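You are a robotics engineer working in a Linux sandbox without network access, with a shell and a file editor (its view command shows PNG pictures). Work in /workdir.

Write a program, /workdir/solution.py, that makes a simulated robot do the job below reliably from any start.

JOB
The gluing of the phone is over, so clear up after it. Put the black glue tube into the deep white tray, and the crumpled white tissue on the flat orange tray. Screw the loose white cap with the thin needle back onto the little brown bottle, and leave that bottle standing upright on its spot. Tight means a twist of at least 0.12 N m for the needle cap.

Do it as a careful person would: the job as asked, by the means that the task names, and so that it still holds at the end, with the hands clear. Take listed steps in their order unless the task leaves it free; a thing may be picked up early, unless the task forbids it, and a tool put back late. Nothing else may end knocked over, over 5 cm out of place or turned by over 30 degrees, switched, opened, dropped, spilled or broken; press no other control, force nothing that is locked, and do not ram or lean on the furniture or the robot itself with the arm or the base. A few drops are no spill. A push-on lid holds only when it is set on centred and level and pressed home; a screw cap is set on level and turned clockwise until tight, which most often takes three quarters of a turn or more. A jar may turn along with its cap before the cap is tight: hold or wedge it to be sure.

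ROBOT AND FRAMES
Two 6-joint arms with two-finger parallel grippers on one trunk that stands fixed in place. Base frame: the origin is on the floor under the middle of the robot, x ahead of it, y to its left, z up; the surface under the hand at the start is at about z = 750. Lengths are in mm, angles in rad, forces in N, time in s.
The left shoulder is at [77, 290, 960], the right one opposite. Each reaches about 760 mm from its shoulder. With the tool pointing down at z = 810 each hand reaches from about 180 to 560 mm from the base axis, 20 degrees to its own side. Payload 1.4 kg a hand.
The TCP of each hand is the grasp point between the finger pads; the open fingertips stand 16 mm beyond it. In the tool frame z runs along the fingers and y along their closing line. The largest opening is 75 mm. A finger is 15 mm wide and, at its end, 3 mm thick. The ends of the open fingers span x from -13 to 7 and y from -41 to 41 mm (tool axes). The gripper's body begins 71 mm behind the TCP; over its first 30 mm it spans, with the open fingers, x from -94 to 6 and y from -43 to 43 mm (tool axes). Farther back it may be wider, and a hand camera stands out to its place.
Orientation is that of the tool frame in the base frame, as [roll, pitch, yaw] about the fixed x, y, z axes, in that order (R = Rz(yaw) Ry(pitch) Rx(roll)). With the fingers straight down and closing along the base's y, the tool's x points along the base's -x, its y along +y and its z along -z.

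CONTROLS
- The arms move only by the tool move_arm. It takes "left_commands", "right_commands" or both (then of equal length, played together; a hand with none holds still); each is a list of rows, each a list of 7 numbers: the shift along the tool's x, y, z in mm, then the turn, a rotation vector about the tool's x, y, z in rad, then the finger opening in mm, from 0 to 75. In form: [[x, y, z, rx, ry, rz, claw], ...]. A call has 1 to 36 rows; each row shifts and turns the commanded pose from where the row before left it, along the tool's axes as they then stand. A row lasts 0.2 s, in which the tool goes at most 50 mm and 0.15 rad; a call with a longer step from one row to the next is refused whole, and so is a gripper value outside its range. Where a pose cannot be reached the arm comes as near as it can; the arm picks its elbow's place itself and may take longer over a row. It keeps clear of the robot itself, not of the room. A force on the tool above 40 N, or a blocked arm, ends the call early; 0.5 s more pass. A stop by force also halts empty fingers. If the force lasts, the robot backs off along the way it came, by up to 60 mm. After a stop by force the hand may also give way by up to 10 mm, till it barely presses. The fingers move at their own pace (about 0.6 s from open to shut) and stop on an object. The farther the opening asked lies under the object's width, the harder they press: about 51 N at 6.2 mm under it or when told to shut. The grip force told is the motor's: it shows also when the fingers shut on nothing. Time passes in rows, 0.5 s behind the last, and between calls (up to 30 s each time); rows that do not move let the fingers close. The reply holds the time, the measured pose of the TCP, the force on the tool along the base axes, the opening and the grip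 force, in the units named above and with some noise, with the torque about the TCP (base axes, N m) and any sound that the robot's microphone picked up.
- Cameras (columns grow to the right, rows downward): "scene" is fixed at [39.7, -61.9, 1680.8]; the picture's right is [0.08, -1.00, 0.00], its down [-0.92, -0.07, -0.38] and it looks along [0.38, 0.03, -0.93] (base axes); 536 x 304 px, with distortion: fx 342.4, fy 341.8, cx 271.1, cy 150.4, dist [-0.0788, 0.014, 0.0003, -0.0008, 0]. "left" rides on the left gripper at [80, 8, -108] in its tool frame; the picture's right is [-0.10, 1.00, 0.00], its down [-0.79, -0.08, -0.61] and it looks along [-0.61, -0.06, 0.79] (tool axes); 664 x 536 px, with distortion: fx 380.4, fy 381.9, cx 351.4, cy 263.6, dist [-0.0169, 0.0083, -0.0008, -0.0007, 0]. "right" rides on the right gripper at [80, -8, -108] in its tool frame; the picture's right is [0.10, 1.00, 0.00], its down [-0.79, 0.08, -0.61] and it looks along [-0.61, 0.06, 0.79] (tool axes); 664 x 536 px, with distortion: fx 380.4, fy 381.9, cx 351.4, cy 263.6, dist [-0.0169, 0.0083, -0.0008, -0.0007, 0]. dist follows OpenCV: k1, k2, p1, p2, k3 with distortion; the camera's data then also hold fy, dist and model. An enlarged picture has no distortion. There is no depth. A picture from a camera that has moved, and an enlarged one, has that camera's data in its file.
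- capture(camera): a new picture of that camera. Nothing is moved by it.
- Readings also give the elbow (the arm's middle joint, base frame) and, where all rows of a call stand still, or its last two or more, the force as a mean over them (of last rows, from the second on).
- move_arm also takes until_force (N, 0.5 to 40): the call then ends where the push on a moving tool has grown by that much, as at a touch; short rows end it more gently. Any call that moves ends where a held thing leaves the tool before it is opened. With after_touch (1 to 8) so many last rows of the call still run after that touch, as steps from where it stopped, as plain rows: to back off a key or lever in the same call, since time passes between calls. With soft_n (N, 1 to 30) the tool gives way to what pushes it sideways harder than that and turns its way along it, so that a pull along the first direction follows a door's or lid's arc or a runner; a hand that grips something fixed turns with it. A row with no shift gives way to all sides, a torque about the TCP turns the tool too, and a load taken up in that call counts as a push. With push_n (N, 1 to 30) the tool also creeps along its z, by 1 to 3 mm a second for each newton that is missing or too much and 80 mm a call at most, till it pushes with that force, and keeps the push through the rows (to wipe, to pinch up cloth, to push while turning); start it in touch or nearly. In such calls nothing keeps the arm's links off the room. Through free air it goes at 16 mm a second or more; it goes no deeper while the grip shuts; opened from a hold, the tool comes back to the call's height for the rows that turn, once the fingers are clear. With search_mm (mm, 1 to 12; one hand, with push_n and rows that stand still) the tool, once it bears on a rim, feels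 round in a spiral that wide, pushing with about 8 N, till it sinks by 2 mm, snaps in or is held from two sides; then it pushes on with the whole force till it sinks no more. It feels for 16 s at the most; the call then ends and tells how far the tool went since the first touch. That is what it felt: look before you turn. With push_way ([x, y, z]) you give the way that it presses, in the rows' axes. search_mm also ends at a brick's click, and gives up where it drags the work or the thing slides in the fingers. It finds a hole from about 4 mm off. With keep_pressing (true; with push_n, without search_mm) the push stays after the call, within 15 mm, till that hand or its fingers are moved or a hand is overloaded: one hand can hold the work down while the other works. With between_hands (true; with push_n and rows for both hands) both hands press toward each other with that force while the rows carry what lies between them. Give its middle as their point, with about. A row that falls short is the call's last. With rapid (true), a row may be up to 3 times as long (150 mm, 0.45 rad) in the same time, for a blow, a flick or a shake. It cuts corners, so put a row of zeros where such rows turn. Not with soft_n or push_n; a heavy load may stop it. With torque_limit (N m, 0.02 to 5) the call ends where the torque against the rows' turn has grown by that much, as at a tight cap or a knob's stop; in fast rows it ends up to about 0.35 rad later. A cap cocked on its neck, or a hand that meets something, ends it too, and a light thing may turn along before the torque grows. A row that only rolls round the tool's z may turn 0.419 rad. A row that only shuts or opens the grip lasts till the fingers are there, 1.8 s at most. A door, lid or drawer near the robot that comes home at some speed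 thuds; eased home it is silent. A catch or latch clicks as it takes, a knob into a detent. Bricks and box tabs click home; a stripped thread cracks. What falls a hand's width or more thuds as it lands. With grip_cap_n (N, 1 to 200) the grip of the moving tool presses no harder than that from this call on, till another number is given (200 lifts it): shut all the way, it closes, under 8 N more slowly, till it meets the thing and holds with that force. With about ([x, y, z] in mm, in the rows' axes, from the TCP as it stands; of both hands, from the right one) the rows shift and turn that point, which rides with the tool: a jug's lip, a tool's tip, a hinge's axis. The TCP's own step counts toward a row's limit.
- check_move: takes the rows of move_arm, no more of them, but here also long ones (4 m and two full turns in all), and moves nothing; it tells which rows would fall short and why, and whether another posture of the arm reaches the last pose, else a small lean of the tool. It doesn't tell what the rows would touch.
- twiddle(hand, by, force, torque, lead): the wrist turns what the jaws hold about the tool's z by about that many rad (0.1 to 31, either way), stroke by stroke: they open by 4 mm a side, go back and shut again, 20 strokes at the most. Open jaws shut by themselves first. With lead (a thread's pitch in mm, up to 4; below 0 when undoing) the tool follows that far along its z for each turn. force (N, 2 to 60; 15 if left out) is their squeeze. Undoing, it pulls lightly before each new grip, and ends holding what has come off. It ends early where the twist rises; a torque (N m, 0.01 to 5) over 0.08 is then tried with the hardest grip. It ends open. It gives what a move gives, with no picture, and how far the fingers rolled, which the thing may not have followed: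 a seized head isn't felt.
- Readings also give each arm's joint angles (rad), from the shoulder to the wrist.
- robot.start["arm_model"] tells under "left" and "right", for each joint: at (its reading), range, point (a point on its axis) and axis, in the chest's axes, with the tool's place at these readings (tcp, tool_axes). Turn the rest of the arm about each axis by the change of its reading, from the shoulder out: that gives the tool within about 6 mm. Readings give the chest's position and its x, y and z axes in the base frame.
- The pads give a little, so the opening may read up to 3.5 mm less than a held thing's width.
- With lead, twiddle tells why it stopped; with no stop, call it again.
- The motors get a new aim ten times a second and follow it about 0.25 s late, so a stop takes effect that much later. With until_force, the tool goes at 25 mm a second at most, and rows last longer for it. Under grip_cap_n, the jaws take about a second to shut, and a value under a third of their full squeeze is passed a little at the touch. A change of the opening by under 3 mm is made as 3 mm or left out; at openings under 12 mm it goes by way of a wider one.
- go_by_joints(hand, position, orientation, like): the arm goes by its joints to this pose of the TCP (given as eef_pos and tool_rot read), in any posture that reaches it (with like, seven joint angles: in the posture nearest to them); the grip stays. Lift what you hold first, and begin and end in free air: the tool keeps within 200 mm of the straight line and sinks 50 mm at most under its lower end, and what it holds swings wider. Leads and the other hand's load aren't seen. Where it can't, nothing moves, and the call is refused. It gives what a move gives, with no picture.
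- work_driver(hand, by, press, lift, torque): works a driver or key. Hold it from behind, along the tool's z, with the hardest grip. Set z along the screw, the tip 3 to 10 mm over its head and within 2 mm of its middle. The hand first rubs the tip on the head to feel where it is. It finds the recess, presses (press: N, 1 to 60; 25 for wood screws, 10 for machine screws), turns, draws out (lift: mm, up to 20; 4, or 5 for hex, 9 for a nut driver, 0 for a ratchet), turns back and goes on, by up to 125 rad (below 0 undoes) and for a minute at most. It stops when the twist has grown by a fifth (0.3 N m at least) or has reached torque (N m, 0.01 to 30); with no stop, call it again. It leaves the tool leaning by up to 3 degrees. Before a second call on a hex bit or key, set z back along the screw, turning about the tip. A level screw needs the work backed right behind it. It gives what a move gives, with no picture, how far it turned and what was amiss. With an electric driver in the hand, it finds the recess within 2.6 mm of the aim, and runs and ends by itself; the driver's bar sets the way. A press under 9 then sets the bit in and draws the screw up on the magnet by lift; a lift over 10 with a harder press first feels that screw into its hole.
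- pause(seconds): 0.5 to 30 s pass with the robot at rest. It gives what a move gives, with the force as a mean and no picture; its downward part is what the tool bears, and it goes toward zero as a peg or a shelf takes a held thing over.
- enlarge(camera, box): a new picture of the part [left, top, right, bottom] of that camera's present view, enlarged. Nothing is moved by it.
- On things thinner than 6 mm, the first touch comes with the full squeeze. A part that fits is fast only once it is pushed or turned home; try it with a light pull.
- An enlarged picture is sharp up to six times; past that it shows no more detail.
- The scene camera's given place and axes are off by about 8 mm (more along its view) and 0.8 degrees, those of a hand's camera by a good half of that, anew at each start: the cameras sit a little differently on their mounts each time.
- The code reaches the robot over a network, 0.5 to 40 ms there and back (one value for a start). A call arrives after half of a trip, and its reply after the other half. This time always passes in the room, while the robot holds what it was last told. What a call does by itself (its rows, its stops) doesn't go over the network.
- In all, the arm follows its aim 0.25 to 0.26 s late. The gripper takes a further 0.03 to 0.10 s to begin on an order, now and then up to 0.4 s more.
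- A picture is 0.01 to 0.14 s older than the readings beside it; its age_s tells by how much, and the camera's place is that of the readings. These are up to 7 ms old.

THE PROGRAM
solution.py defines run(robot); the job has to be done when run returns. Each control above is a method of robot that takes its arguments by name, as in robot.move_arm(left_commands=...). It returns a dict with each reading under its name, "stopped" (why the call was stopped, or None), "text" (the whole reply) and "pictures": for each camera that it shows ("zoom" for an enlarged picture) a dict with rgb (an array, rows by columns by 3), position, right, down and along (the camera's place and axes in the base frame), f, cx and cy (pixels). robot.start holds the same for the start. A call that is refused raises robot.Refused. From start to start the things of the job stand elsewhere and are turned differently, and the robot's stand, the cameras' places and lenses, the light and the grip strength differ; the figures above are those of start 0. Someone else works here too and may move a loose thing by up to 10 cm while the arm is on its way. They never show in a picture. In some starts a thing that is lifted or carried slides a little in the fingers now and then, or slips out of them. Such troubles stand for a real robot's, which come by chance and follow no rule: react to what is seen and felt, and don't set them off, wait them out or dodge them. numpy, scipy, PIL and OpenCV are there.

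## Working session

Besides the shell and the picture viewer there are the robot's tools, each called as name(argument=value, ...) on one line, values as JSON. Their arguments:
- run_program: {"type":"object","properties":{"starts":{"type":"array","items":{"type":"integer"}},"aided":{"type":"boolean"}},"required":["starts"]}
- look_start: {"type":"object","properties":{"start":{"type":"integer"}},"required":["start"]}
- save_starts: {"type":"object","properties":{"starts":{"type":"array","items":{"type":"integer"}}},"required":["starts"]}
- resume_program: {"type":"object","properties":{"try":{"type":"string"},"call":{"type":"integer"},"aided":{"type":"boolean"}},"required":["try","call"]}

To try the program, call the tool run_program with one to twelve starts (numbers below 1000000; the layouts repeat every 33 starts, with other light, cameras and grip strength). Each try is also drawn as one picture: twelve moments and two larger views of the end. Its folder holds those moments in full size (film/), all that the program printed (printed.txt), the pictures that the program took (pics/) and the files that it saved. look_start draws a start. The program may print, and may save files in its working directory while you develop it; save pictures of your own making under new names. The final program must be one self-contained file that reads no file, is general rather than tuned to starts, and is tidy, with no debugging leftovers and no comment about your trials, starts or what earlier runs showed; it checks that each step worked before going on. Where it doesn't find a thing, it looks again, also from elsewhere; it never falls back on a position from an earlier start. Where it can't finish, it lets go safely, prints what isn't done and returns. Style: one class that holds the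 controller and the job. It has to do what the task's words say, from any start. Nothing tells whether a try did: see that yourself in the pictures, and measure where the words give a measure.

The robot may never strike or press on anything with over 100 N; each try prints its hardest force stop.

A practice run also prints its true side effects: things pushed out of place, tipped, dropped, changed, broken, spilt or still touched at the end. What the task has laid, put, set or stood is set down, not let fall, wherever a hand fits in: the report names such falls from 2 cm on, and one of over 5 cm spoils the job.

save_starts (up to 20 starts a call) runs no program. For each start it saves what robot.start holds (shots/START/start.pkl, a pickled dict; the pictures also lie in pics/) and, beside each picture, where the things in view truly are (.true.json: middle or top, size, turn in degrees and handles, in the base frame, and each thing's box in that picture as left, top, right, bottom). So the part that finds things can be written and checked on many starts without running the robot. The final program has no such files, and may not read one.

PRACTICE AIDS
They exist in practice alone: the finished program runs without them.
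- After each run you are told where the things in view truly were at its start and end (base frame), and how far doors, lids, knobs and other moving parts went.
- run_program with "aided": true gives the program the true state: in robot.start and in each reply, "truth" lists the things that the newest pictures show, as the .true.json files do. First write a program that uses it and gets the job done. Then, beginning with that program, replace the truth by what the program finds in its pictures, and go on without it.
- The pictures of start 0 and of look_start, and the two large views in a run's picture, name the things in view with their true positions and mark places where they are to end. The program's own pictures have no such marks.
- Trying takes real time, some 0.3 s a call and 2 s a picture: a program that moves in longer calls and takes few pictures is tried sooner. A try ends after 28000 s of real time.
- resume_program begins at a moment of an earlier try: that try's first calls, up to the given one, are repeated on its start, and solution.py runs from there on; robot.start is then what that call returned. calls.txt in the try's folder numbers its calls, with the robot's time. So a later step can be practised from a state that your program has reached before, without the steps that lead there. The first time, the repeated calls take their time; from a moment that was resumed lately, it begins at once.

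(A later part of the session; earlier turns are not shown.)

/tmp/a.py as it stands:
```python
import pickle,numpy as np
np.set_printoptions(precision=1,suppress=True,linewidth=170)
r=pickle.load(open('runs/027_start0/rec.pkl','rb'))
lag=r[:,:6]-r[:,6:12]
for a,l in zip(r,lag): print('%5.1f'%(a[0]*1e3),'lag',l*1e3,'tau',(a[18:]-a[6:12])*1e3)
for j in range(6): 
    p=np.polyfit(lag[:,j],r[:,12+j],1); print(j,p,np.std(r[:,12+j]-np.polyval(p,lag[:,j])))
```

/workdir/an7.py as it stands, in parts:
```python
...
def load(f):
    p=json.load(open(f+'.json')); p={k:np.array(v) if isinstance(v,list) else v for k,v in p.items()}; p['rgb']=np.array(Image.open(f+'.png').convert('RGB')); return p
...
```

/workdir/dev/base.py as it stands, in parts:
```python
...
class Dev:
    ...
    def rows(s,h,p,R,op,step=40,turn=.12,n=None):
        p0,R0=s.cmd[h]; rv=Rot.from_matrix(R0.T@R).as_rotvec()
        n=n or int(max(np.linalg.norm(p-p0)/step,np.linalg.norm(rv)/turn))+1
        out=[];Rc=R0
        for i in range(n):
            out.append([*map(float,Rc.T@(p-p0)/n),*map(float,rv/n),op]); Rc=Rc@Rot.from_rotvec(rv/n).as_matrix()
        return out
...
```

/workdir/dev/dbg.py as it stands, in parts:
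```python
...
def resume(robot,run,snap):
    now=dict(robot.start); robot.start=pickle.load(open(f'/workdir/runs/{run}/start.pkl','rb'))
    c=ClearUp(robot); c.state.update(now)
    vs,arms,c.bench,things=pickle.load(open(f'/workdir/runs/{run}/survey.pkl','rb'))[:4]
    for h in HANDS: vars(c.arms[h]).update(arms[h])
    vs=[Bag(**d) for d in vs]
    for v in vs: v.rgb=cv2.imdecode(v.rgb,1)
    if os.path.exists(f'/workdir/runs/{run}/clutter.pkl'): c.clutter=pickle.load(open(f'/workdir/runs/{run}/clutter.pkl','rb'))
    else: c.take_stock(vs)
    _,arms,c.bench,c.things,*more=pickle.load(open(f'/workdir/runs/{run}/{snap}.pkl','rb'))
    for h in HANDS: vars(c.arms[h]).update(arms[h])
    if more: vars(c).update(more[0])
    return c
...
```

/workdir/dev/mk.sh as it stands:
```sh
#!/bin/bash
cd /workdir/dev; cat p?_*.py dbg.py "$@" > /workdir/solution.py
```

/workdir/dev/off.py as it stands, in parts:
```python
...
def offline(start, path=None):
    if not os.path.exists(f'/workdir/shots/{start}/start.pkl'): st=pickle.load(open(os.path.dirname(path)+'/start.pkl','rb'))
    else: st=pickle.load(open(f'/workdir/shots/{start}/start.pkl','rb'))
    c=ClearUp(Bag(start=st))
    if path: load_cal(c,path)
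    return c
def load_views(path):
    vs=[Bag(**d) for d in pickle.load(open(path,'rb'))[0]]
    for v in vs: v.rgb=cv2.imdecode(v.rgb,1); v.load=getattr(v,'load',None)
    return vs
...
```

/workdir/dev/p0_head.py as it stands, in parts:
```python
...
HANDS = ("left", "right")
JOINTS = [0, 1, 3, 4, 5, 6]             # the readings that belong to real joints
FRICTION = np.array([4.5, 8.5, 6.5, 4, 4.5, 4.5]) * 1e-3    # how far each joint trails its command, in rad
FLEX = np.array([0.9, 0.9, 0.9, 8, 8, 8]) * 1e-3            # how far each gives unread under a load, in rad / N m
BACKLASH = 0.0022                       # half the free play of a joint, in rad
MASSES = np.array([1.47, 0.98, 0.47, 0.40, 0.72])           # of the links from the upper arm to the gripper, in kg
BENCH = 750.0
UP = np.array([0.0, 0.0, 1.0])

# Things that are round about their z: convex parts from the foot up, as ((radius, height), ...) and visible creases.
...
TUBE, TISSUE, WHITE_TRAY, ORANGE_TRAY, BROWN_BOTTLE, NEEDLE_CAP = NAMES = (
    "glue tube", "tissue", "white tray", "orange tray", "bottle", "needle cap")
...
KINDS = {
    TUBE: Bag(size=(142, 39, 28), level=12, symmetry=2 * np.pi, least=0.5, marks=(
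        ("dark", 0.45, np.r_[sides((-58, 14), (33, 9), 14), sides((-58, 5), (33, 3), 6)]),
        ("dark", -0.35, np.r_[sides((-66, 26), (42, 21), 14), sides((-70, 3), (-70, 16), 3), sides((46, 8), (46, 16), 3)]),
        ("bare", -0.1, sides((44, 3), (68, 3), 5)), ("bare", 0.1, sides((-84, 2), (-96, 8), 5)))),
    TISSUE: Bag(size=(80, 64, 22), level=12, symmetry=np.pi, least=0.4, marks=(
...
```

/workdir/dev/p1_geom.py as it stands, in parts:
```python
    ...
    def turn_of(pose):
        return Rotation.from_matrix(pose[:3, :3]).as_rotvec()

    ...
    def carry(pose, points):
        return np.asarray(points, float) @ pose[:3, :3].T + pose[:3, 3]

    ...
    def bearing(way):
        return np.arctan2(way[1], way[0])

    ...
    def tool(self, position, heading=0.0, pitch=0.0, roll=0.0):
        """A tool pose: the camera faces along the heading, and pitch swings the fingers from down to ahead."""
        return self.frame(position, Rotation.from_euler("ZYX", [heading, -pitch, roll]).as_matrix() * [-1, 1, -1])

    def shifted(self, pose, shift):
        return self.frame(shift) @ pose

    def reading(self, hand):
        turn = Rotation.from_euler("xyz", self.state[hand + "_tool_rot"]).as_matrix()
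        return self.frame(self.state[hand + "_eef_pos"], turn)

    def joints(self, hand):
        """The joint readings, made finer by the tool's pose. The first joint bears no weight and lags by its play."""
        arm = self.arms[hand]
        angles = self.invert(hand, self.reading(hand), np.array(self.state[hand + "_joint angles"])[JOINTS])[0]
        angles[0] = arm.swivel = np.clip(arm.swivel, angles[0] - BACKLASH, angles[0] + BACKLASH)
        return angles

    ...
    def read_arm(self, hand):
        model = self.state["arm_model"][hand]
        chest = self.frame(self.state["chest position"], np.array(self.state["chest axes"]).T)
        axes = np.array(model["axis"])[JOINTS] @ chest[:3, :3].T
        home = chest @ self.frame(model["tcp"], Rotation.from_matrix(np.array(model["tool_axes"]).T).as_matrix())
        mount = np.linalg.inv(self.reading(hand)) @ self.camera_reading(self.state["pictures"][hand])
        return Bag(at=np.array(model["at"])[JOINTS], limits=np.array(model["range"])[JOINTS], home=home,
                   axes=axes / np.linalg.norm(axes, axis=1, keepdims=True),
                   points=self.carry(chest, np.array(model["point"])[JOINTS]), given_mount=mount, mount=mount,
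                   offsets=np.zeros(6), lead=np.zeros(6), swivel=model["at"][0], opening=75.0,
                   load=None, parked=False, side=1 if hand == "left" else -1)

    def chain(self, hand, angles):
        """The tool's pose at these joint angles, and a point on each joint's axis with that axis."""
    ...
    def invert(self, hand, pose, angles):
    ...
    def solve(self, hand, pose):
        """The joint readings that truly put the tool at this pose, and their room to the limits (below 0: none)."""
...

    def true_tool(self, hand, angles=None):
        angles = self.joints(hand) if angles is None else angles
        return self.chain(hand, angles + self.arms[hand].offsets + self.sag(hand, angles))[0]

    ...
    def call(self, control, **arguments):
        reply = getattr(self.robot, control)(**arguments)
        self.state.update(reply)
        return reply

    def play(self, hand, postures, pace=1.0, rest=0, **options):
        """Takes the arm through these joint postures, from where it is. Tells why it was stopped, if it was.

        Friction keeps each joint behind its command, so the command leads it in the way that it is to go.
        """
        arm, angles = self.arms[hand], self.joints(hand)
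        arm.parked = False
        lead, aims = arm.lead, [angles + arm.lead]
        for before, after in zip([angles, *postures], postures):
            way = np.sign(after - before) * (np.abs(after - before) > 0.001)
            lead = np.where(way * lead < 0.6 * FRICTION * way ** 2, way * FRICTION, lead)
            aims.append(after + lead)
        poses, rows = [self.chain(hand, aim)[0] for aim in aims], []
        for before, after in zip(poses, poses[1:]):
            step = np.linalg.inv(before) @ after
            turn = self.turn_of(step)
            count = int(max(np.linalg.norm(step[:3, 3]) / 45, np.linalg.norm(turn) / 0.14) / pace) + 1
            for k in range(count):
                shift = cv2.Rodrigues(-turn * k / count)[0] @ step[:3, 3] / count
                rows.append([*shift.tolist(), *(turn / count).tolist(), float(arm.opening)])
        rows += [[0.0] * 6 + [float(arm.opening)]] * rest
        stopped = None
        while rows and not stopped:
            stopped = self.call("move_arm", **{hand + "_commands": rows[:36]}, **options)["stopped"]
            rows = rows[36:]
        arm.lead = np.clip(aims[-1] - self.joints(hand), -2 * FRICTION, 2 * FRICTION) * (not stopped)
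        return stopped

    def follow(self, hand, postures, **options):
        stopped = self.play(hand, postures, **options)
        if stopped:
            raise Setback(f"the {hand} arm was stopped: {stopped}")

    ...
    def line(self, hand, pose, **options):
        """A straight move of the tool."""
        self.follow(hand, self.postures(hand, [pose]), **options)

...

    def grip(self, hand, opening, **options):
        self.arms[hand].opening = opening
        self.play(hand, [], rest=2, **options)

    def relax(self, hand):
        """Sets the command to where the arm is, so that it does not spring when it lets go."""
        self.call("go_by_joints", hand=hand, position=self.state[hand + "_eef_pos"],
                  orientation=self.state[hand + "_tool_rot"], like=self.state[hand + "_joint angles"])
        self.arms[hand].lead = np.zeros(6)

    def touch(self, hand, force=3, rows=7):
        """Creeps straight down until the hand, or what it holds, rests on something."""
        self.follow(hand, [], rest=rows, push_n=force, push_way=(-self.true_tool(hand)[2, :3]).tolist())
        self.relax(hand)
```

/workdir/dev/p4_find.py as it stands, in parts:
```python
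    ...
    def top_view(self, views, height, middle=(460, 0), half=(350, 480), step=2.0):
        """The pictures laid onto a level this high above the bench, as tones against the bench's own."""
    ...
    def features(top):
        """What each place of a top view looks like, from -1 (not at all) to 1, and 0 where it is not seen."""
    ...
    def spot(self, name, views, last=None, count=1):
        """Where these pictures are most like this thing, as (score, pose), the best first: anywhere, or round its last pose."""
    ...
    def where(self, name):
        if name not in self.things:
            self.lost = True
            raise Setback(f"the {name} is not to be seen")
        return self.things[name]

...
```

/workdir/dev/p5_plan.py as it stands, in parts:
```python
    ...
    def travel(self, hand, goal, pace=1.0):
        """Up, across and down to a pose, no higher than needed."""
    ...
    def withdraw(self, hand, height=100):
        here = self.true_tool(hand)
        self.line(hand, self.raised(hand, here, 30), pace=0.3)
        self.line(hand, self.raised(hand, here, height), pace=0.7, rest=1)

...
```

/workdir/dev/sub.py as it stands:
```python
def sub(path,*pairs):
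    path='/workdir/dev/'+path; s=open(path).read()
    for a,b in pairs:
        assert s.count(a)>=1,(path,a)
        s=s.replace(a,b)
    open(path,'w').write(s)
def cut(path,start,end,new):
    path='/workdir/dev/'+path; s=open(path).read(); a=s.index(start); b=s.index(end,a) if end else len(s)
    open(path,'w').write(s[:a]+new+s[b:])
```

```bash
cd /workdir; sed -i 's/026_/027_/; s/np.round(a\[12:\],2).tolist()/(a[18:]-a[6:12])*1e3/' /tmp/a.py; python /tmp/a.py
```

```text
  1.5 lag [ 1.5  1.5 -0.5  3.5  1.5 -0.5] tau [-1.   1.8 -2.6  1.9 -1.  -3.1]
  3.0 lag [3. 3. 1. 2. 3. 1.] tau [-0.2 -0.7  1.3 -0.6 -0.3 -1.1]
  4.5 lag [4.5 4.5 2.5 3.5 4.5 4.5] tau [0.1 0.7 0.  1.3 0.1 0.4]
  6.0 lag [ 2.  4.  2. -1.  2.  3.] tau [ 0.7 -0.1 -0.4  0.3  0.4 -0.3]
  7.5 lag [3.5 5.5 3.5 0.5 3.5 4.5] tau [ 0.4 -0.5 -0.   0.4  0.4 -0.6]
  9.0 lag [ 3.  4.  2. -1.  5.  6.] tau [-1.4 -1.3  0.9 -0.2 -0.4  0.4]
 10.5 lag [4.5 5.5 3.5 2.5 6.5 7.5] tau [-0.5 -1.6  1.2  1.3  0.5  1.5]
 12.0 lag [ 1.  7.  5. -1.  5.  3.] tau [ 0.1 -0.5  0.8  1.2  1.2 -1.4]
 13.5 lag [0.5 8.5 6.5 0.5 6.5 4.5] tau [-1.6 -0.5  0.8  1.1  1.2 -1.1]
 15.0 lag [-1. 10.  6.  3.  4. -4.] tau [ 0.3  1.  -0.2  0.9  0.1 -0.5]
 16.5 lag [ 0.5  7.5  7.5  3.5  4.5 -2.5] tau [ 0.  -1.9  1.5 -0.2  0.7 -0.8]
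 18.0 lag [ 2.  9.  4.  6.  6. -1.] tau [-0.8 -1.9  0.9 -0.3  0.4 -1.7]
 16.5 lag [ 0.5  7.5  3.5  3.5  4.5 -2.5] tau [-0.3 -1.   0.8  1.4  1.  -1.2]
 15.0 lag [-1.  6.  2. -0.  3. -2.] tau [-0.9 -0.7 -0.   1.1  1.3 -0.2]
 13.5 lag [-0.5  4.5  0.5  0.5  1.5 -3.5] tau [ 0.8  0.6 -0.6  1.5  1.  -0.1]
 12.0 lag [-2.  3. -1. -1.  0. -5.] tau [ 0.1 -1.1  1.3 -0.6  0.7  2.6]
 10.5 lag [-3.5  1.5 -2.5 -1.5 -1.5 -6.5] tau [-1.4 -0.2 -0.1 -0.9  0.2  0.1]
  9.0 lag [ 0.  0. -4. -3.  0. -3.] tau [-1.6 -0.9  0.2 -1.8 -1.4  0.8]
  7.5 lag [ 0.5 -1.5 -3.5 -4.5 -1.5 -4.5] tau [ 1.5 -0.7  0.1 -0.8  0.5  2. ]
  6.0 lag [-3. -3. -3.  1. -3. -6.] tau [-0.3 -1.4  1.3 -1.   0.3 -0.5]
  4.5 lag [ 0.5 -4.5 -2.5 -3.5 -1.5 -2.5] tau [-0.9 -1.7  0.1  0.2 -0.9  0.2]
  3.0 lag [-1. -4. -4. -2. -3. -4.] tau [ 0.4 -1.5  1.4 -1.6 -0.1  1.4]
  1.5 lag [ 1.5 -5.5 -4.5 -1.5 -0.5 -3.5] tau [-0.8 -0.2  1.1 -0.2  0.4 -1.2]
  0.0 lag [ 1. -7. -4. -3. -2. -3.] tau [ 0.1 -0.8  1.3  1.1  1.1  1.2]
 -1.5 lag [ 1.5 -8.5  1.5 -4.5 -1.5 -4.5] tau [-1.9  0.1  1.1  1.  -0.6 -0.2]
 -3.0 lag [  2. -10.   0.  -3.  -3.  -1.] tau [ 0.5 -0.7  2.  -2.6 -0.8 -1.1]
 -4.5 lag [  2.5 -11.5  -1.5  -2.5  -1.5   0.5] tau [ 0.8 -1.1  2.2 -1.6  0.8  0.9]
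 -6.0 lag [  2. -13.  -3.  -6.  -3.  -1.] tau [ 1.1 -1.   1.2 -3.2  0.8  2.3]
 -7.5 lag [ 0.5 -9.5 -4.5 -1.5 -2.5 -2.5] tau [-0.7 -0.1 -1.2  1.9 -0.6 -1.2]
 -9.0 lag [ -1. -11.  -4.  -3.  -4.  -4.] tau [-2.  -1.5  1.6  0.5 -1.1 -0.8]
-10.5 lag [-2.5 -6.5 -5.5  0.5 -3.5 -5.5] tau [-1.8  0.8  0.3  0.6  0.3 -0. ]
-12.0 lag [ -2. -10.  -0.  -3.  -5.  -7.] tau [-1.3 -0.3 -0.3  1.   0.9 -1.9]
-10.5 lag [ 1.5 -6.5  1.5 -1.5 -3.5 -3.5] tau [-1.4  0.7  0.5 -0.1  0.4 -1.4]
 -9.0 lag [ 3. -5.  1.  4. -2. -2.] tau [-1.3  0.9 -0.   2.2  0.4 -1.4]
 -7.5 lag [ 2.5 -3.5  2.5  3.5 -2.5 -2.5] tau [-0.5  0.8  0.4  0.8 -1.1 -1.1]
 -6.0 lag [ 2. -2.  2.  5. -1. -1.] tau [-0.8  0.7  0.4  1.4 -0.3 -0.4]
 -4.5 lag [ 2.5 -0.5  3.5  1.5  0.5 -0.5] tau [-0.3  1.1  0.6 -0.   0.   0.5]
 -3.0 lag [4. 1. 4. 1. 2. 1.] tau [ 0.9 -0.3  1.8 -1.3  0.5  1. ]
 -1.5 lag [ 6.5  2.5 -0.5  2.5  3.5  3.5] tau [-0.2  0.2  0.7 -1.3 -0.2  1.2]
  0.0 lag [7. 4. 1. 2. 5. 4.] tau [ 0.   1.4 -1.4  1.5 -0.2 -0.1]
  1.5 lag [2.5 5.5 1.5 3.5 2.5 1.5] tau [-1.1 -0.9  3.2 -1.6  0.4  0. ]
  3.0 lag [ 6.  7. -1.  3.  4.  3.] tau [-0.6  0.1  1.4 -2.1 -0.3  0.8]
  4.5 lag [ 5.5  8.5 -1.5  6.5  5.5  4.5] tau [-1.2  0.9  0.1  0.7  0.2 -0.5]
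  6.0 lag [6. 8. 0. 1. 2. 3.] tau [ 1.1 -1.5  2.2 -2.9 -1.   1.3]
  7.5 lag [3.5 9.5 0.5 2.5 3.5 2.5] tau [-0.4 -0.8  0.8 -2.  -0.6  1.2]
  9.0 lag [5. 7. 2. 2. 5. 4.] tau [-1.4 -1.7  0.2  1.2 -0.9 -1.4]
 10.5 lag [1.5 7.5 3.5 2.5 3.5 1.5] tau [-1.   1.5 -0.3  2.3 -0.2 -2.5]
 12.0 lag [ 3.  9. -1.  5.  5.  3.] tau [ 0.3  0.4 -0.3  0.3  0.5 -0.1]
0 [-28.8   0.1] 0.20004948378845008
1 [-34.6  -0. ] 0.23524384142189994
2 [-57.6  -0. ] 0.5162769983698487
3 [-41.6   0. ] 0.306536291539511
4 [ 9.9 -0. ] 0.10561441395893245
5 [-3.1 -0. ] 0.06423296261928846
```

```bash
cd /workdir; cat > dev/e18.py <<'E'
def run(robot):
    c=resume(robot,'025_start0','f007'); h='left'; arm=c.arms[h]
    rec=[]
    def raw(cmd_from,cmd_to,n=2,rest=2):
        step=np.linalg.inv(c.chain(h,cmd_from)[0])@c.chain(h,cmd_to)[0]; turn=c.turn_of(step); rows=[]
        for k in range(n): rows.append([*(cv2.Rodrigues(-turn*k/n)[0]@step[:3,3]/n).tolist(),*(turn/n).tolist(),float(arm.opening)])
        return c.call('move_arm',left_commands=rows+[[0.]*6+[float(arm.opening)]]*rest)['stopped']
    def q(): return c.invert(h,c.reading(h),np.array(c.state[h+'_joint angles'])[JOINTS])[0]
    arm.opening=10
    for pos,pitch,way in (([320,200],0,[0,0,-3]),([320,200],.35,[0,1,-3]),([380,110],-.2,[-1,-1,-3])):
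        p=c.tool([*pos,c.bench+22],0,pitch); c.travel(h,c.shifted(p,20*UP)); c.line(h,p,pace=.3,rest=1); c.touch(h); cmd=q()
        for k in [1]*7+[-1]*7:
            new=c.invert(h,c.shifted(c.chain(h,cmd)[0],k*np.array(way)),cmd)[0]
            st=raw(cmd,new); cmd=new
            if st: print(st); break
            T,P,A=c.chain(h,q()); J=np.r_[np.cross(A,T[:3,3]-P).T/1000,A.T]
            tau=J.T@np.r_[c.state[h+'_ft_force'],c.state[h+'_torque']]
            rec.append(np.r_[cmd,q(),tau,T[:3,3],c.state[h+'_ft_force']])
        c.relax(h); c.withdraw(h,50)
    pickle.dump(np.array(rec),open('rec.pkl','wb'))
E
dev/mk.sh e18.py
cat > /tmp/a.py <<'E'
import pickle,numpy as np
np.set_printoptions(precision=1,suppress=True,linewidth=170)
r=pickle.load(open('runs/028_start0/rec.pkl','rb'))
lag=r[:,:6]-r[:,6:12]
for a,l in zip(r,lag): print('lag',(l*1e3).round().astype(int),'tau',a[12:18],a[18:21],a[21:])
for j in range(6): 
    p=np.polyfit(lag[:,j],r[:,12+j],1); print(j,p,np.std(r[:,12+j]-np.polyval(p,lag[:,j])))
E
```

```text
(no output)
```

resume_program(try="025_start0", call=129, aided=true)

```text
start 0: the program ran to its end; ended at 301 s after 63 calls; force stops 0; side effects: needle bottle/cap is still touched; picture: runs/028_start0/film.png
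truly, at the start (base frame, mm): black glue tube middle [321.0, 116.0, 760.0], turned -154.0 degrees; white tray top [521.0, 33.0, 753.0], turned 90.0 degrees; crumpled tissue middle [262.0, 240.0, 758.0]; silicone parts tray middle [238.0, -104.0, 755.0], turned 30.0 degrees; needle bottle middle [347.0, -251.0, 774.0], turned 59.0 degrees; cap of the black glue tube middle [270.0, 146.0, 766.0], turned -154.0 degrees; lid middle [538.0, -173.0, 860.0], turned -90.0 degrees; power supply plug middle [455.0, 225.0, 783.0], turned 90.0 degrees; alcohol pad tin middle [455.0, -255.0, 757.0], turned 90.0 degrees; needle cap middle [345.0, -63.0, 763.0], turned 93.0 degrees; lid middle [340.0, 320.0, 782.0], turned 90.0 degrees; alcohol bottle middle [538.0, -173.0, 806.0], turned -90.0 degrees; lid middle [552.0, -114.0, 831.0], turned -90.0 degrees; cleaning sponge middle [450.0, -350.0, 761.0]; solder paste jar middle [340.0, 320.0, 767.0], turned 90.0 degrees; big plastic cup middle [550.0, -239.0, 785.0], turned 90.0 degrees
truly, at the end (base frame, mm): black glue tube middle [522.0, 44.0, 764.0], turned -41.0 degrees; white tray top [521.0, 33.0, 753.0], turned 90.0 degrees; crumpled tissue middle [246.0, -97.0, 766.0]; silicone parts tray middle [238.0, -104.0, 755.0], turned 30.0 degrees; needle bottle middle [347.0, -251.0, 774.0], turned 59.0 degrees; needle cap middle [358.0, -271.0, 838.0], turned 156.0 degrees; power supply plug middle [455.0, 225.0, 783.0], turned 90.0 degrees; alcohol pad tin middle [455.0, -255.0, 757.0], turned 90.0 degrees; white tray middle [521.0, 33.0, 766.0], turned 90.0 degrees; cap of the black glue tube middle [514.0, -16.0, 770.0], turned -41.0 degrees; power supply mains cord middle [481.0, 270.0, 763.0]; lid middle [538.0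, -173.0, 860.0], turned -90.0 degrees; big plastic cup middle [550.0, -239.0, 785.0], turned 90.0 degrees; alcohol bottle middle [538.0, -173.0, 806.0], turned -90.0 degrees; lid middle [340.0, 320.0, 782.0], turned 90.0 degrees; small plastic cup middle [548.0, -300.0, 770.0], turned 90.0 degrees
```

```bash
cd /workdir; python /tmp/a.py
```

```text
lag [  0   7   3 -11   0   3] tau [-0.  -0.9 -0.6  0.  -0.  -0. ] [325.9 197.1 765.3] [0.3 0.1 3. ]
lag [  0  15   5 -20   0   1] tau [-0.2 -1.1 -0.4  0.3  0.1 -0.1] [325.9 197.1 765. ] [-0.2  0.8  4.8]
lag [  0  24   7 -31   0   1] tau [-0.3 -1.6 -0.5  0.5  0.2 -0.1] [325.9 197.1 764.9] [-0.7  1.6  6.9]
lag [  0  32   9 -41   0   1] tau [-0.  -2.  -0.4  0.8 -0.1 -0. ] [326.  197.3 764.7] [-1.9  0.8  9. ]
lag [  0  41  10 -51   0   1] tau [ 0.3 -3.  -1.   0.9 -0.3 -0. ] [326.  197.3 764.5] [-2.  -0.2 12.8]
lag [  1  49  12 -61   0   2] tau [-0.  -3.3 -1.   1.  -0.2  0. ] [326.1 197.3 764.3] [-2.   0.7 13.8]
lag [  2  54  19 -77   2   3] tau [ 0.  -3.8 -1.1  1.3 -0.3 -0. ] [326.2 197.4 764. ] [-2.6  0.8 16.4]
lag [  2  47  15 -64   3   3] tau [-0.1 -3.1 -1.3  0.8 -0.2  0. ] [326.1 197.2 764.3] [-0.8  0.4 12.7]
lag [  2  37  16 -57   4   3] tau [ 0.1 -2.6 -0.4  1.2 -0.3  0.1] [326.1 197.2 764.5] [-2.9  0.6 12. ]
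lag [  1  28  15 -47   4   4] tau [ 0.  -2.2 -0.5  0.8 -0.1 -0. ] [326.1 196.9 764.6] [-1.8  0.7  9.7]
lag [  2  19  13 -37   4   3] tau [ 0.1 -1.7 -0.6  0.5 -0.1  0. ] [326.2 197.2 764.8] [-0.8 -0.2  7.1]
lag [  3  11  11 -26   4   4] tau [ 0.1 -1.3 -0.5  0.4 -0.1 -0. ] [326.2 197.5 764.9] [-0.5 -0.2  5.3]
lag [  2   4   7 -13   3   3] tau [-0.2 -1.  -1.3 -0.4  0.   0. ] [326.1 197.2 765.1] [ 2.5 -0.3  2.2]
lag [ 2 -5  7 -6  4  3] tau [-0.2 -0.4 -0.8 -0.3  0.1  0. ] [326.1 197.3 765.3] [ 2.  -0.1  0.4]
lag [ -2  10   4 -14  -1  -2] tau [ 0.5 -0.8 -0.2  0.2 -0.3  0.1] [327.8 195.2 768.6] [-1.9 -1.4  4.4]
lag [ -4  20   8 -29  -2  -6] tau [ 0.2 -1.3 -0.5  0.2 -0.  -0. ] [327.9 195.5 768.4] [-1.6 -0.2  6.8]
lag [ -8  30  12 -44  -3  -9] tau [ 0.6 -2.  -0.4  0.5 -0.3  0.1] [327.9 195.5 768.2] [-3.8 -1.2 10.5]
lag [ -6  41  15 -57   3  -6] tau [ 0.8 -3.1 -1.2  0.3 -0.4  0.1] [328.  195.9 768. ] [-4.  -1.9 14.6]
lag [-10  52  18 -72   2 -10] tau [ 0.9 -3.7 -1.2  0.6 -0.3  0.1] [327.7 195.9 767.8] [-5.6 -1.6 18.6]
lag [-11  63  21 -86   4 -11] tau [ 0.8 -4.9 -1.7  0.6 -0.3  0.1] [327.8 196.1 767.5] [-6.3 -1.1 23.4]
lag [-10  72  25 -99   9 -10] tau [ 0.9 -5.6 -1.5  1.  -0.3  0.1] [328.2 196.3 767. ] [-8.7 -0.5 28.1]
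lag [ -7  61  22 -85  10  -7] tau [ 0.7 -4.9 -1.5  0.7 -0.2  0. ] [328.1 196.2 767.3] [-6.7 -0.4 23.7]
lag [ -4  50  19 -71  11  -4] tau [ 0.6 -4.1 -1.1  0.8 -0.2  0. ] [328.1 196.  767.5] [-6.4 -0.1 20.8]
lag [ -1  42  15 -57  13  -1] tau [ 0.3 -3.4 -1.4  0.3 -0.1 -0. ] [327.9 196.  768. ] [-3.4  0.  15.8]
lag [  2  31  11 -43  14   1] tau [ 0.4 -2.5 -0.8  0.4 -0.1 -0.1] [327.8 195.9 768.2] [-3.3 -0.1 12.5]
lag [  3  21   8 -29  15   5] tau [ 0.2 -1.9 -1.4 -0.2 -0.1 -0. ] [327.7 195.3 768.5] [ 0.  -0.5  7.9]
lag [  5  13   1 -12  15   8] tau [ 0.  -1.1 -0.3  0.2 -0.  -0. ] [327.5 195.  768.8] [-1.3  0.5  5.3]
lag [ 3  2 -1  0 11  5] tau [ 0.  -0.   0.1  0.1 -0.  -0.1] [327.3 194.1 769.1] [-0.3  0.4  0.2]
lag [ 2  3  5 -8  0  2] tau [-0.2 -1.1 -0.8 -0.1 -0.1  0.1] [382.8 105.2 766.6] [ 1.4 -0.5  2.4]
lag [  5   9   7 -14  -2   4] tau [-0.7 -1.  -0.5  0.2  0.1 -0. ] [382.7 105.  766.2] [0.9 1.4 2.7]
lag [  8  11  14 -25  -1   8] tau [-0.5 -1.7 -1.2 -0.2  0.  -0. ] [382.9 104.8 766. ] [2.4 0.2 3.6]
lag [ 10  15  19 -32  -2  10] tau [-1.4 -2.6 -2.2 -0.6  0.3 -0.1] [383.2 104.3 765.7] [5.2 1.3 5. ]
lag [ 12  21  22 -39  -3  12] tau [-1.2 -2.8 -2.2 -0.5  0.2 -0.1] [383.3 104.  765.5] [4.8 0.9 5.7]
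lag [ 15  28  22 -43  -3  15] tau [-0.9 -3.5 -2.5 -0.4  0.  -0.1] [383.3 103.9 765.2] [4.5 0.1 7.4]
lag [ 18  31  27 -53  -5  17] tau [-1.5 -3.3 -1.9  0.1  0.3 -0.1] [383.3 103.9 765. ] [3.4 2.7 8. ]
lag [ 15  28  22 -43  -5  14] tau [-1.3 -3.7 -2.6 -0.3  0.1 -0. ] [383.3 104.  765.2] [4.9 0.9 8.2]
lag [ 12  22  19 -36  -4  11] tau [-1.2 -2.8 -1.6  0.1  0.2 -0.1] [383.3 104.1 765.4] [2.8 2.  6.8]
lag [  9  18  17 -30  -4   8] tau [-0.6 -2.3 -1.9 -0.4 -0.   0. ] [383.2 104.2 766. ] [ 3.9 -0.5  4.7]
lag [  7  14  11 -21  -3   6] tau [-0.8 -1.4 -1.1 -0.2  0.2 -0. ] [383.  104.6 766.3] [2.5 0.8 3.1]
lag [  4  12   2 -10  -2   2] tau [-0.9 -1.  -0.8 -0.1  0.2 -0.1] [382.5 105.  766.4] [2.3 1.3 2.1]
lag [ 2  6  0 -4 -3  0] tau [-0.4 -0.2  0.3  0.4  0.1 -0. ] [382.5 105.5 766.5] [-1.   1.6  1.2]
lag [-1  1 -4  4 -3 -3] tau [ 0.1  0.2  0.5  0.3  0.  -0. ] [382.8 105.7 766.7] [-1.3  0.6  0.1]
0 [-86.9   0.1] 0.25658015095526293
1 [-67.8  -0.5] 0.51772232695449
2 [-75.7  -0.1] 0.41638702480370593
3 [-11.4  -0.2] 0.3759485551423717
4 [-12.9  -0. ] 0.16533063897542474
5 [-7.1  0. ] 0.03818967476179585
```

```bash
cd /workdir; cat > /tmp/ed.py <<'E'
exec(open('/workdir/dev/sub.py').read())
sub('p0_head.py',('''FLEX = ''','''GIVE = 1 / np.array([80, 80, 80, 10, 10, 10])               # how far each yields to a load, in rad / N m
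FLEX = '''),('''BACKLASH =''','''FINE = [1, 3, 4]                        # the joints that make the last small moves
BACKLASH ='''),("UP = np.array([0.0, 0.0, 1.0])","UP = np.array([0.0, 0.0, 1.0])\nTIPS = [0, 0, 14]                       # between the fingertips, in the tool's frame"))
sub('p1_geom.py',('lead=np.zeros(6), swivel','lead=np.zeros(6), press=0.0, swivel'),
('''    def true_tool(''','''    def levers(self, hand, angles):
        """How the fingertips move with each joint, in mm / rad."""
        pose, points, axes = self.chain(hand, angles)
        return np.cross(axes, self.carry(pose, TIPS) - points)

    def true_tool('''))
cut('p1_geom.py','    def play(','        poses, rows =','''    def play(self, hand, postures, pace=1.0, rest=0, press=0.0, ahead=1.0, **options):
        """Takes the arm through these joint postures, from where it is. Tells why it was stopped, if it was.

        Friction keeps each joint behind its command, so the command leads it in the way that it is to go. It also
        leads the soft joints by what makes the fingertips press straight down with this force.
        """
        def pressing(angles, force):
            return -1e-3 * force * GIVE * self.levers(hand, angles)[:, 2]

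        arm, angles = self.arms[hand], self.joints(hand)
        arm.parked = False
        lead, aims = arm.lead, [angles + arm.lead + pressing(angles, arm.press)]
        for before, after in zip([angles, *postures], postures):
            way = np.sign(after - before) * (np.abs(after - before) > 0.001)
            lead = np.where(way * lead < 0.6 * ahead * FRICTION * way ** 2, way * ahead * FRICTION, lead)
            aims.append(after + lead + pressing(after, press))
''')
sub('p1_geom.py',('''        arm.lead = np.clip(aims[-1] - self.joints(hand), -2 * FRICTION, 2 * FRICTION) * (not stopped)
''','''        arm.press = (press if postures else arm.press) * (not stopped)
        lag = aims[-1] - self.joints(hand) - pressing(aims[-1], arm.press)
        arm.lead = np.clip(lag, -2 * FRICTION, 2 * FRICTION) * (not stopped)
'''),
('self.arms[hand].lead = np.zeros(6)','self.arms[hand].lead, self.arms[hand].press = np.zeros(6), 0.0'),
('''    def grip(self''','''    def offset(self, hand, pose):
        return self.carry(pose, TIPS) - self.carry(self.true_tool(hand), TIPS)

    def inch(self, hand, pose, **options):
        """A small move of the fingertips to a pose. Joints stick and slip, so as few as will do take part."""
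        angles = self.joints(hand)
        angles[FINE] += np.linalg.solve(self.levers(hand, angles)[FINE].T, self.offset(hand, pose))
        self.follow(hand, [angles], pace=0.15, rest=1, **options)

    def grip(self'''))
sub('dbg.py',("    for h in HANDS: vars(c.arms[h]).update(arms[h])\n    if more","    for h in HANDS: vars(c.arms[h]).update(arms[h])\n    if more"))
E
python /tmp/ed.py; cat > dev/e18.py <<'E'
def run(robot):
    c=resume(robot,'025_start0','f007'); h='right'; arm=c.arms[h]
    base=c.shifted(c.true_tool(h),20*UP); rng=np.random.default_rng(0)
    for ahead in (1.0,0.7,0.45):
        E=[]
        for k in range(5):
            p=c.shifted(base,np.r_[rng.normal(0,4,2),0]); e=[]
            c.line(h,c.shifted(p,20*UP),rest=1); c.line(h,c.shifted(p,8*UP),pace=.3,rest=1); e.append(c.offset(h,c.shifted(p,8*UP)))
            for g in (3,3,3,-3):
                c.inch(h,c.shifted(p,g*UP),ahead=ahead); e.append(c.offset(h,c.shifted(p,g*UP)))
            print(ahead,np.linalg.norm(np.array(e)[:,:2],axis=1),np.array(e)[:,2],e[-1][:2])
E
dev/mk.sh e18.py
```

```text
(no output)
```

resume_program(try="025_start0", call=129, aided=true)

```text
start 0: the program ran to its end; ended at 307 s after 90 calls; force stops 0; side effects: needle bottle/cap is still touched; picture: runs/029_start0/film.png
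truly, at the start (base frame, mm): black glue tube middle [321.0, 116.0, 760.0], turned -154.0 degrees; white tray top [521.0, 33.0, 753.0], turned 90.0 degrees; crumpled tissue middle [262.0, 240.0, 758.0]; silicone parts tray middle [238.0, -104.0, 755.0], turned 30.0 degrees; needle bottle middle [347.0, -251.0, 774.0], turned 59.0 degrees; cap of the black glue tube middle [270.0, 146.0, 766.0], turned -154.0 degrees; lid middle [538.0, -173.0, 860.0], turned -90.0 degrees; power supply plug middle [455.0, 225.0, 783.0], turned 90.0 degrees; alcohol pad tin middle [455.0, -255.0, 757.0], turned 90.0 degrees; needle cap middle [345.0, -63.0, 763.0], turned 93.0 degrees; lid middle [340.0, 320.0, 782.0], turned 90.0 degrees; alcohol bottle middle [538.0, -173.0, 806.0], turned -90.0 degrees; lid middle [552.0, -114.0, 831.0], turned -90.0 degrees; cleaning sponge middle [450.0, -350.0, 761.0]; solder paste jar middle [340.0, 320.0, 767.0], turned 90.0 degrees; big plastic cup middle [550.0, -239.0, 785.0], turned 90.0 degrees
truly, at the end (base frame, mm): black glue tube middle [522.0, 44.0, 764.0], turned -41.0 degrees; white tray top [521.0, 33.0, 753.0], turned 90.0 degrees; crumpled tissue middle [246.0, -97.0, 766.0]; silicone parts tray middle [238.0, -104.0, 755.0], turned 30.0 degrees; needle bottle middle [347.0, -251.0, 774.0], turned 59.0 degrees; needle cap middle [359.0, -270.0, 857.0], turned 157.0 degrees; alcohol pad tin middle [455.0, -255.0, 757.0], turned 90.0 degrees; lid middle [340.0, 320.0, 782.0], turned 90.0 degrees; lid middle [538.0, -173.0, 860.0], turned -90.0 degrees; lid middle [340.0, 380.0, 782.0], turned 90.0 degrees; alcohol bottle middle [538.0, -173.0, 806.0], turned -90.0 degrees; big plastic cup middle [550.0, -239.0, 785.0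], turned 90.0 degrees; solder paste jar middle [340.0, 320.0, 767.0], turned 90.0 degrees; small plastic cup middle [548.0, -300.0, 770.0], turned 90.0 degrees; solder mask jar middle [340.0, 380.0, 767.0], turned 90.0 degrees; lid middle [340.0, 440.0, 782.0], turned 90.0 degrees
1.0 [3.54 1.14 0.18 0.5  0.78] [ 0.03  1.06  0.99 -0.01  1.77] [-0.41  0.66]
1.0 [1.19 1.36 0.67 1.66 0.9 ] [-0.21  2.02  0.58 -0.58  0.35] [-0.74  0.52]
1.0 [0.72 0.48 0.91 0.44 0.44] [-0.19  1.55  1.13 -0.52  0.23] [-0.44  0.03]
1.0 [0.06 0.58 0.99 0.58 0.31] [0.46 0.83 0.6  0.72 1.58] [-0.05 -0.3 ]
1.0 [1.53 1.55 0.46 0.88 0.7 ] [0.3  0.93 0.93 0.79 0.4 ] [-0.6   0.37]
0.7 [2.52 0.31 0.78 0.7  0.48] [ 1.74 -0.21  1.18  0.21  0.26] [-0.46 -0.14]
0.7 [0.35 1.64 0.68 0.42 1.16] [-1.43  2.79  1.71 -0.47 -0.6 ] [-1.16  0.02]
0.7 [1.38 0.66 1.12 0.22 2.07] [0.34 1.66 1.25 0.17 1.27] [2.05 0.3 ]
0.7 [0.57 0.45 1.48 1.45 1.37] [-0.13  0.55  0.69  0.52  0.48] [1.37 0.05]
0.7 [1.94 1.46 0.94 0.88 0.3 ] [0.51 1.53 1.15 0.61 1.25] [-0.19  0.23]
0.45 [0.72 1.62 1.24 0.43 1.48] [0.07 2.06 1.68 0.62 0.26] [1.29 0.73]
0.45 [0.74 0.65 1.12 0.92 0.47] [1.19 0.53 0.87 0.74 0.29] [-0.17 -0.44]
0.45 [1.33 1.05 0.95 0.71 0.33] [1.38 0.37 0.17 0.06 0.68] [ 0.24 -0.22]
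0.45 [0.62 0.35 0.45 0.35 0.2 ] [ 1.55  0.52  0.33  0.33 -0.81] [-0.17 -0.1 ]
0.45 [1.53 0.9  0.65 0.8  0.62] [-0.29  0.89  0.7   0.59  0.99] [-0.08  0.62]
```

```bash
cd /workdir; cat > an22.py <<'E'
exec(open('dev/off.py').read())
R='runs/025_start0/'
c=offline(0,R+'survey.pkl'); _,_,c.bench,things=pickle.load(open(R+'survey.pkl','rb'))[:4]
def P(T): return '(%.0f,%.0f|%.0f)'%(*T[:2,3],np.degrees(c.bearing(T[:3,0])))
rows=[]
for k,n,fn in ((7,TISSUE,'white'),(8,TISSUE,'white'),(13,ORANGE_TRAY,'orange'),(18,ORANGE_TRAY,'orange'),(20,ORANGE_TRAY,'orange')):
    vs=load_views(R+'look%02d.pkl'%k)
    r=c.spot(n,vs,things[n],3); print([('%.2f'%s,P(p)) for s,p in r])
    top=c.top_view(vs,KINDS[n].level,things[n][:2,3],np.array([200,200]),1.5); f=c.features(top)
    im=np.clip(np.exp(top.tones)*150,0,255).astype(np.uint8)*top.seen[...,None]
    rows.append(np.vstack([cv2.resize(vs[0].rgb,(267,215))[...,::-1],im[...,::-1],np.dstack([np.uint8(127+127*f[fn])]*3)]))
cv2.imwrite('s.png',np.hstack(rows))
E
python an22.py
```

```text
[('0.73', '(252,243|34)'), ('0.48', '(245,365|38)'), ('0.46', '(378,248|27)')]
[('0.64', '(243,351|28)'), ('0.59', '(250,242|44)'), ('0.59', '(350,241|41)')]
[('0.52', '(216,-66|34)'), ('0.47', '(236,-111|23)'), ('0.55', '(209,-97|112)')]
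[('0.56', '(231,-103|31)'), ('0.60', '(246,-98|-57)'), ('0.49', '(147,-151|29)')]
[('0.69', '(230,-103|32)'), ('0.39', '(136,-42|26)'), ('0.39', '(250,14|26)')]
```

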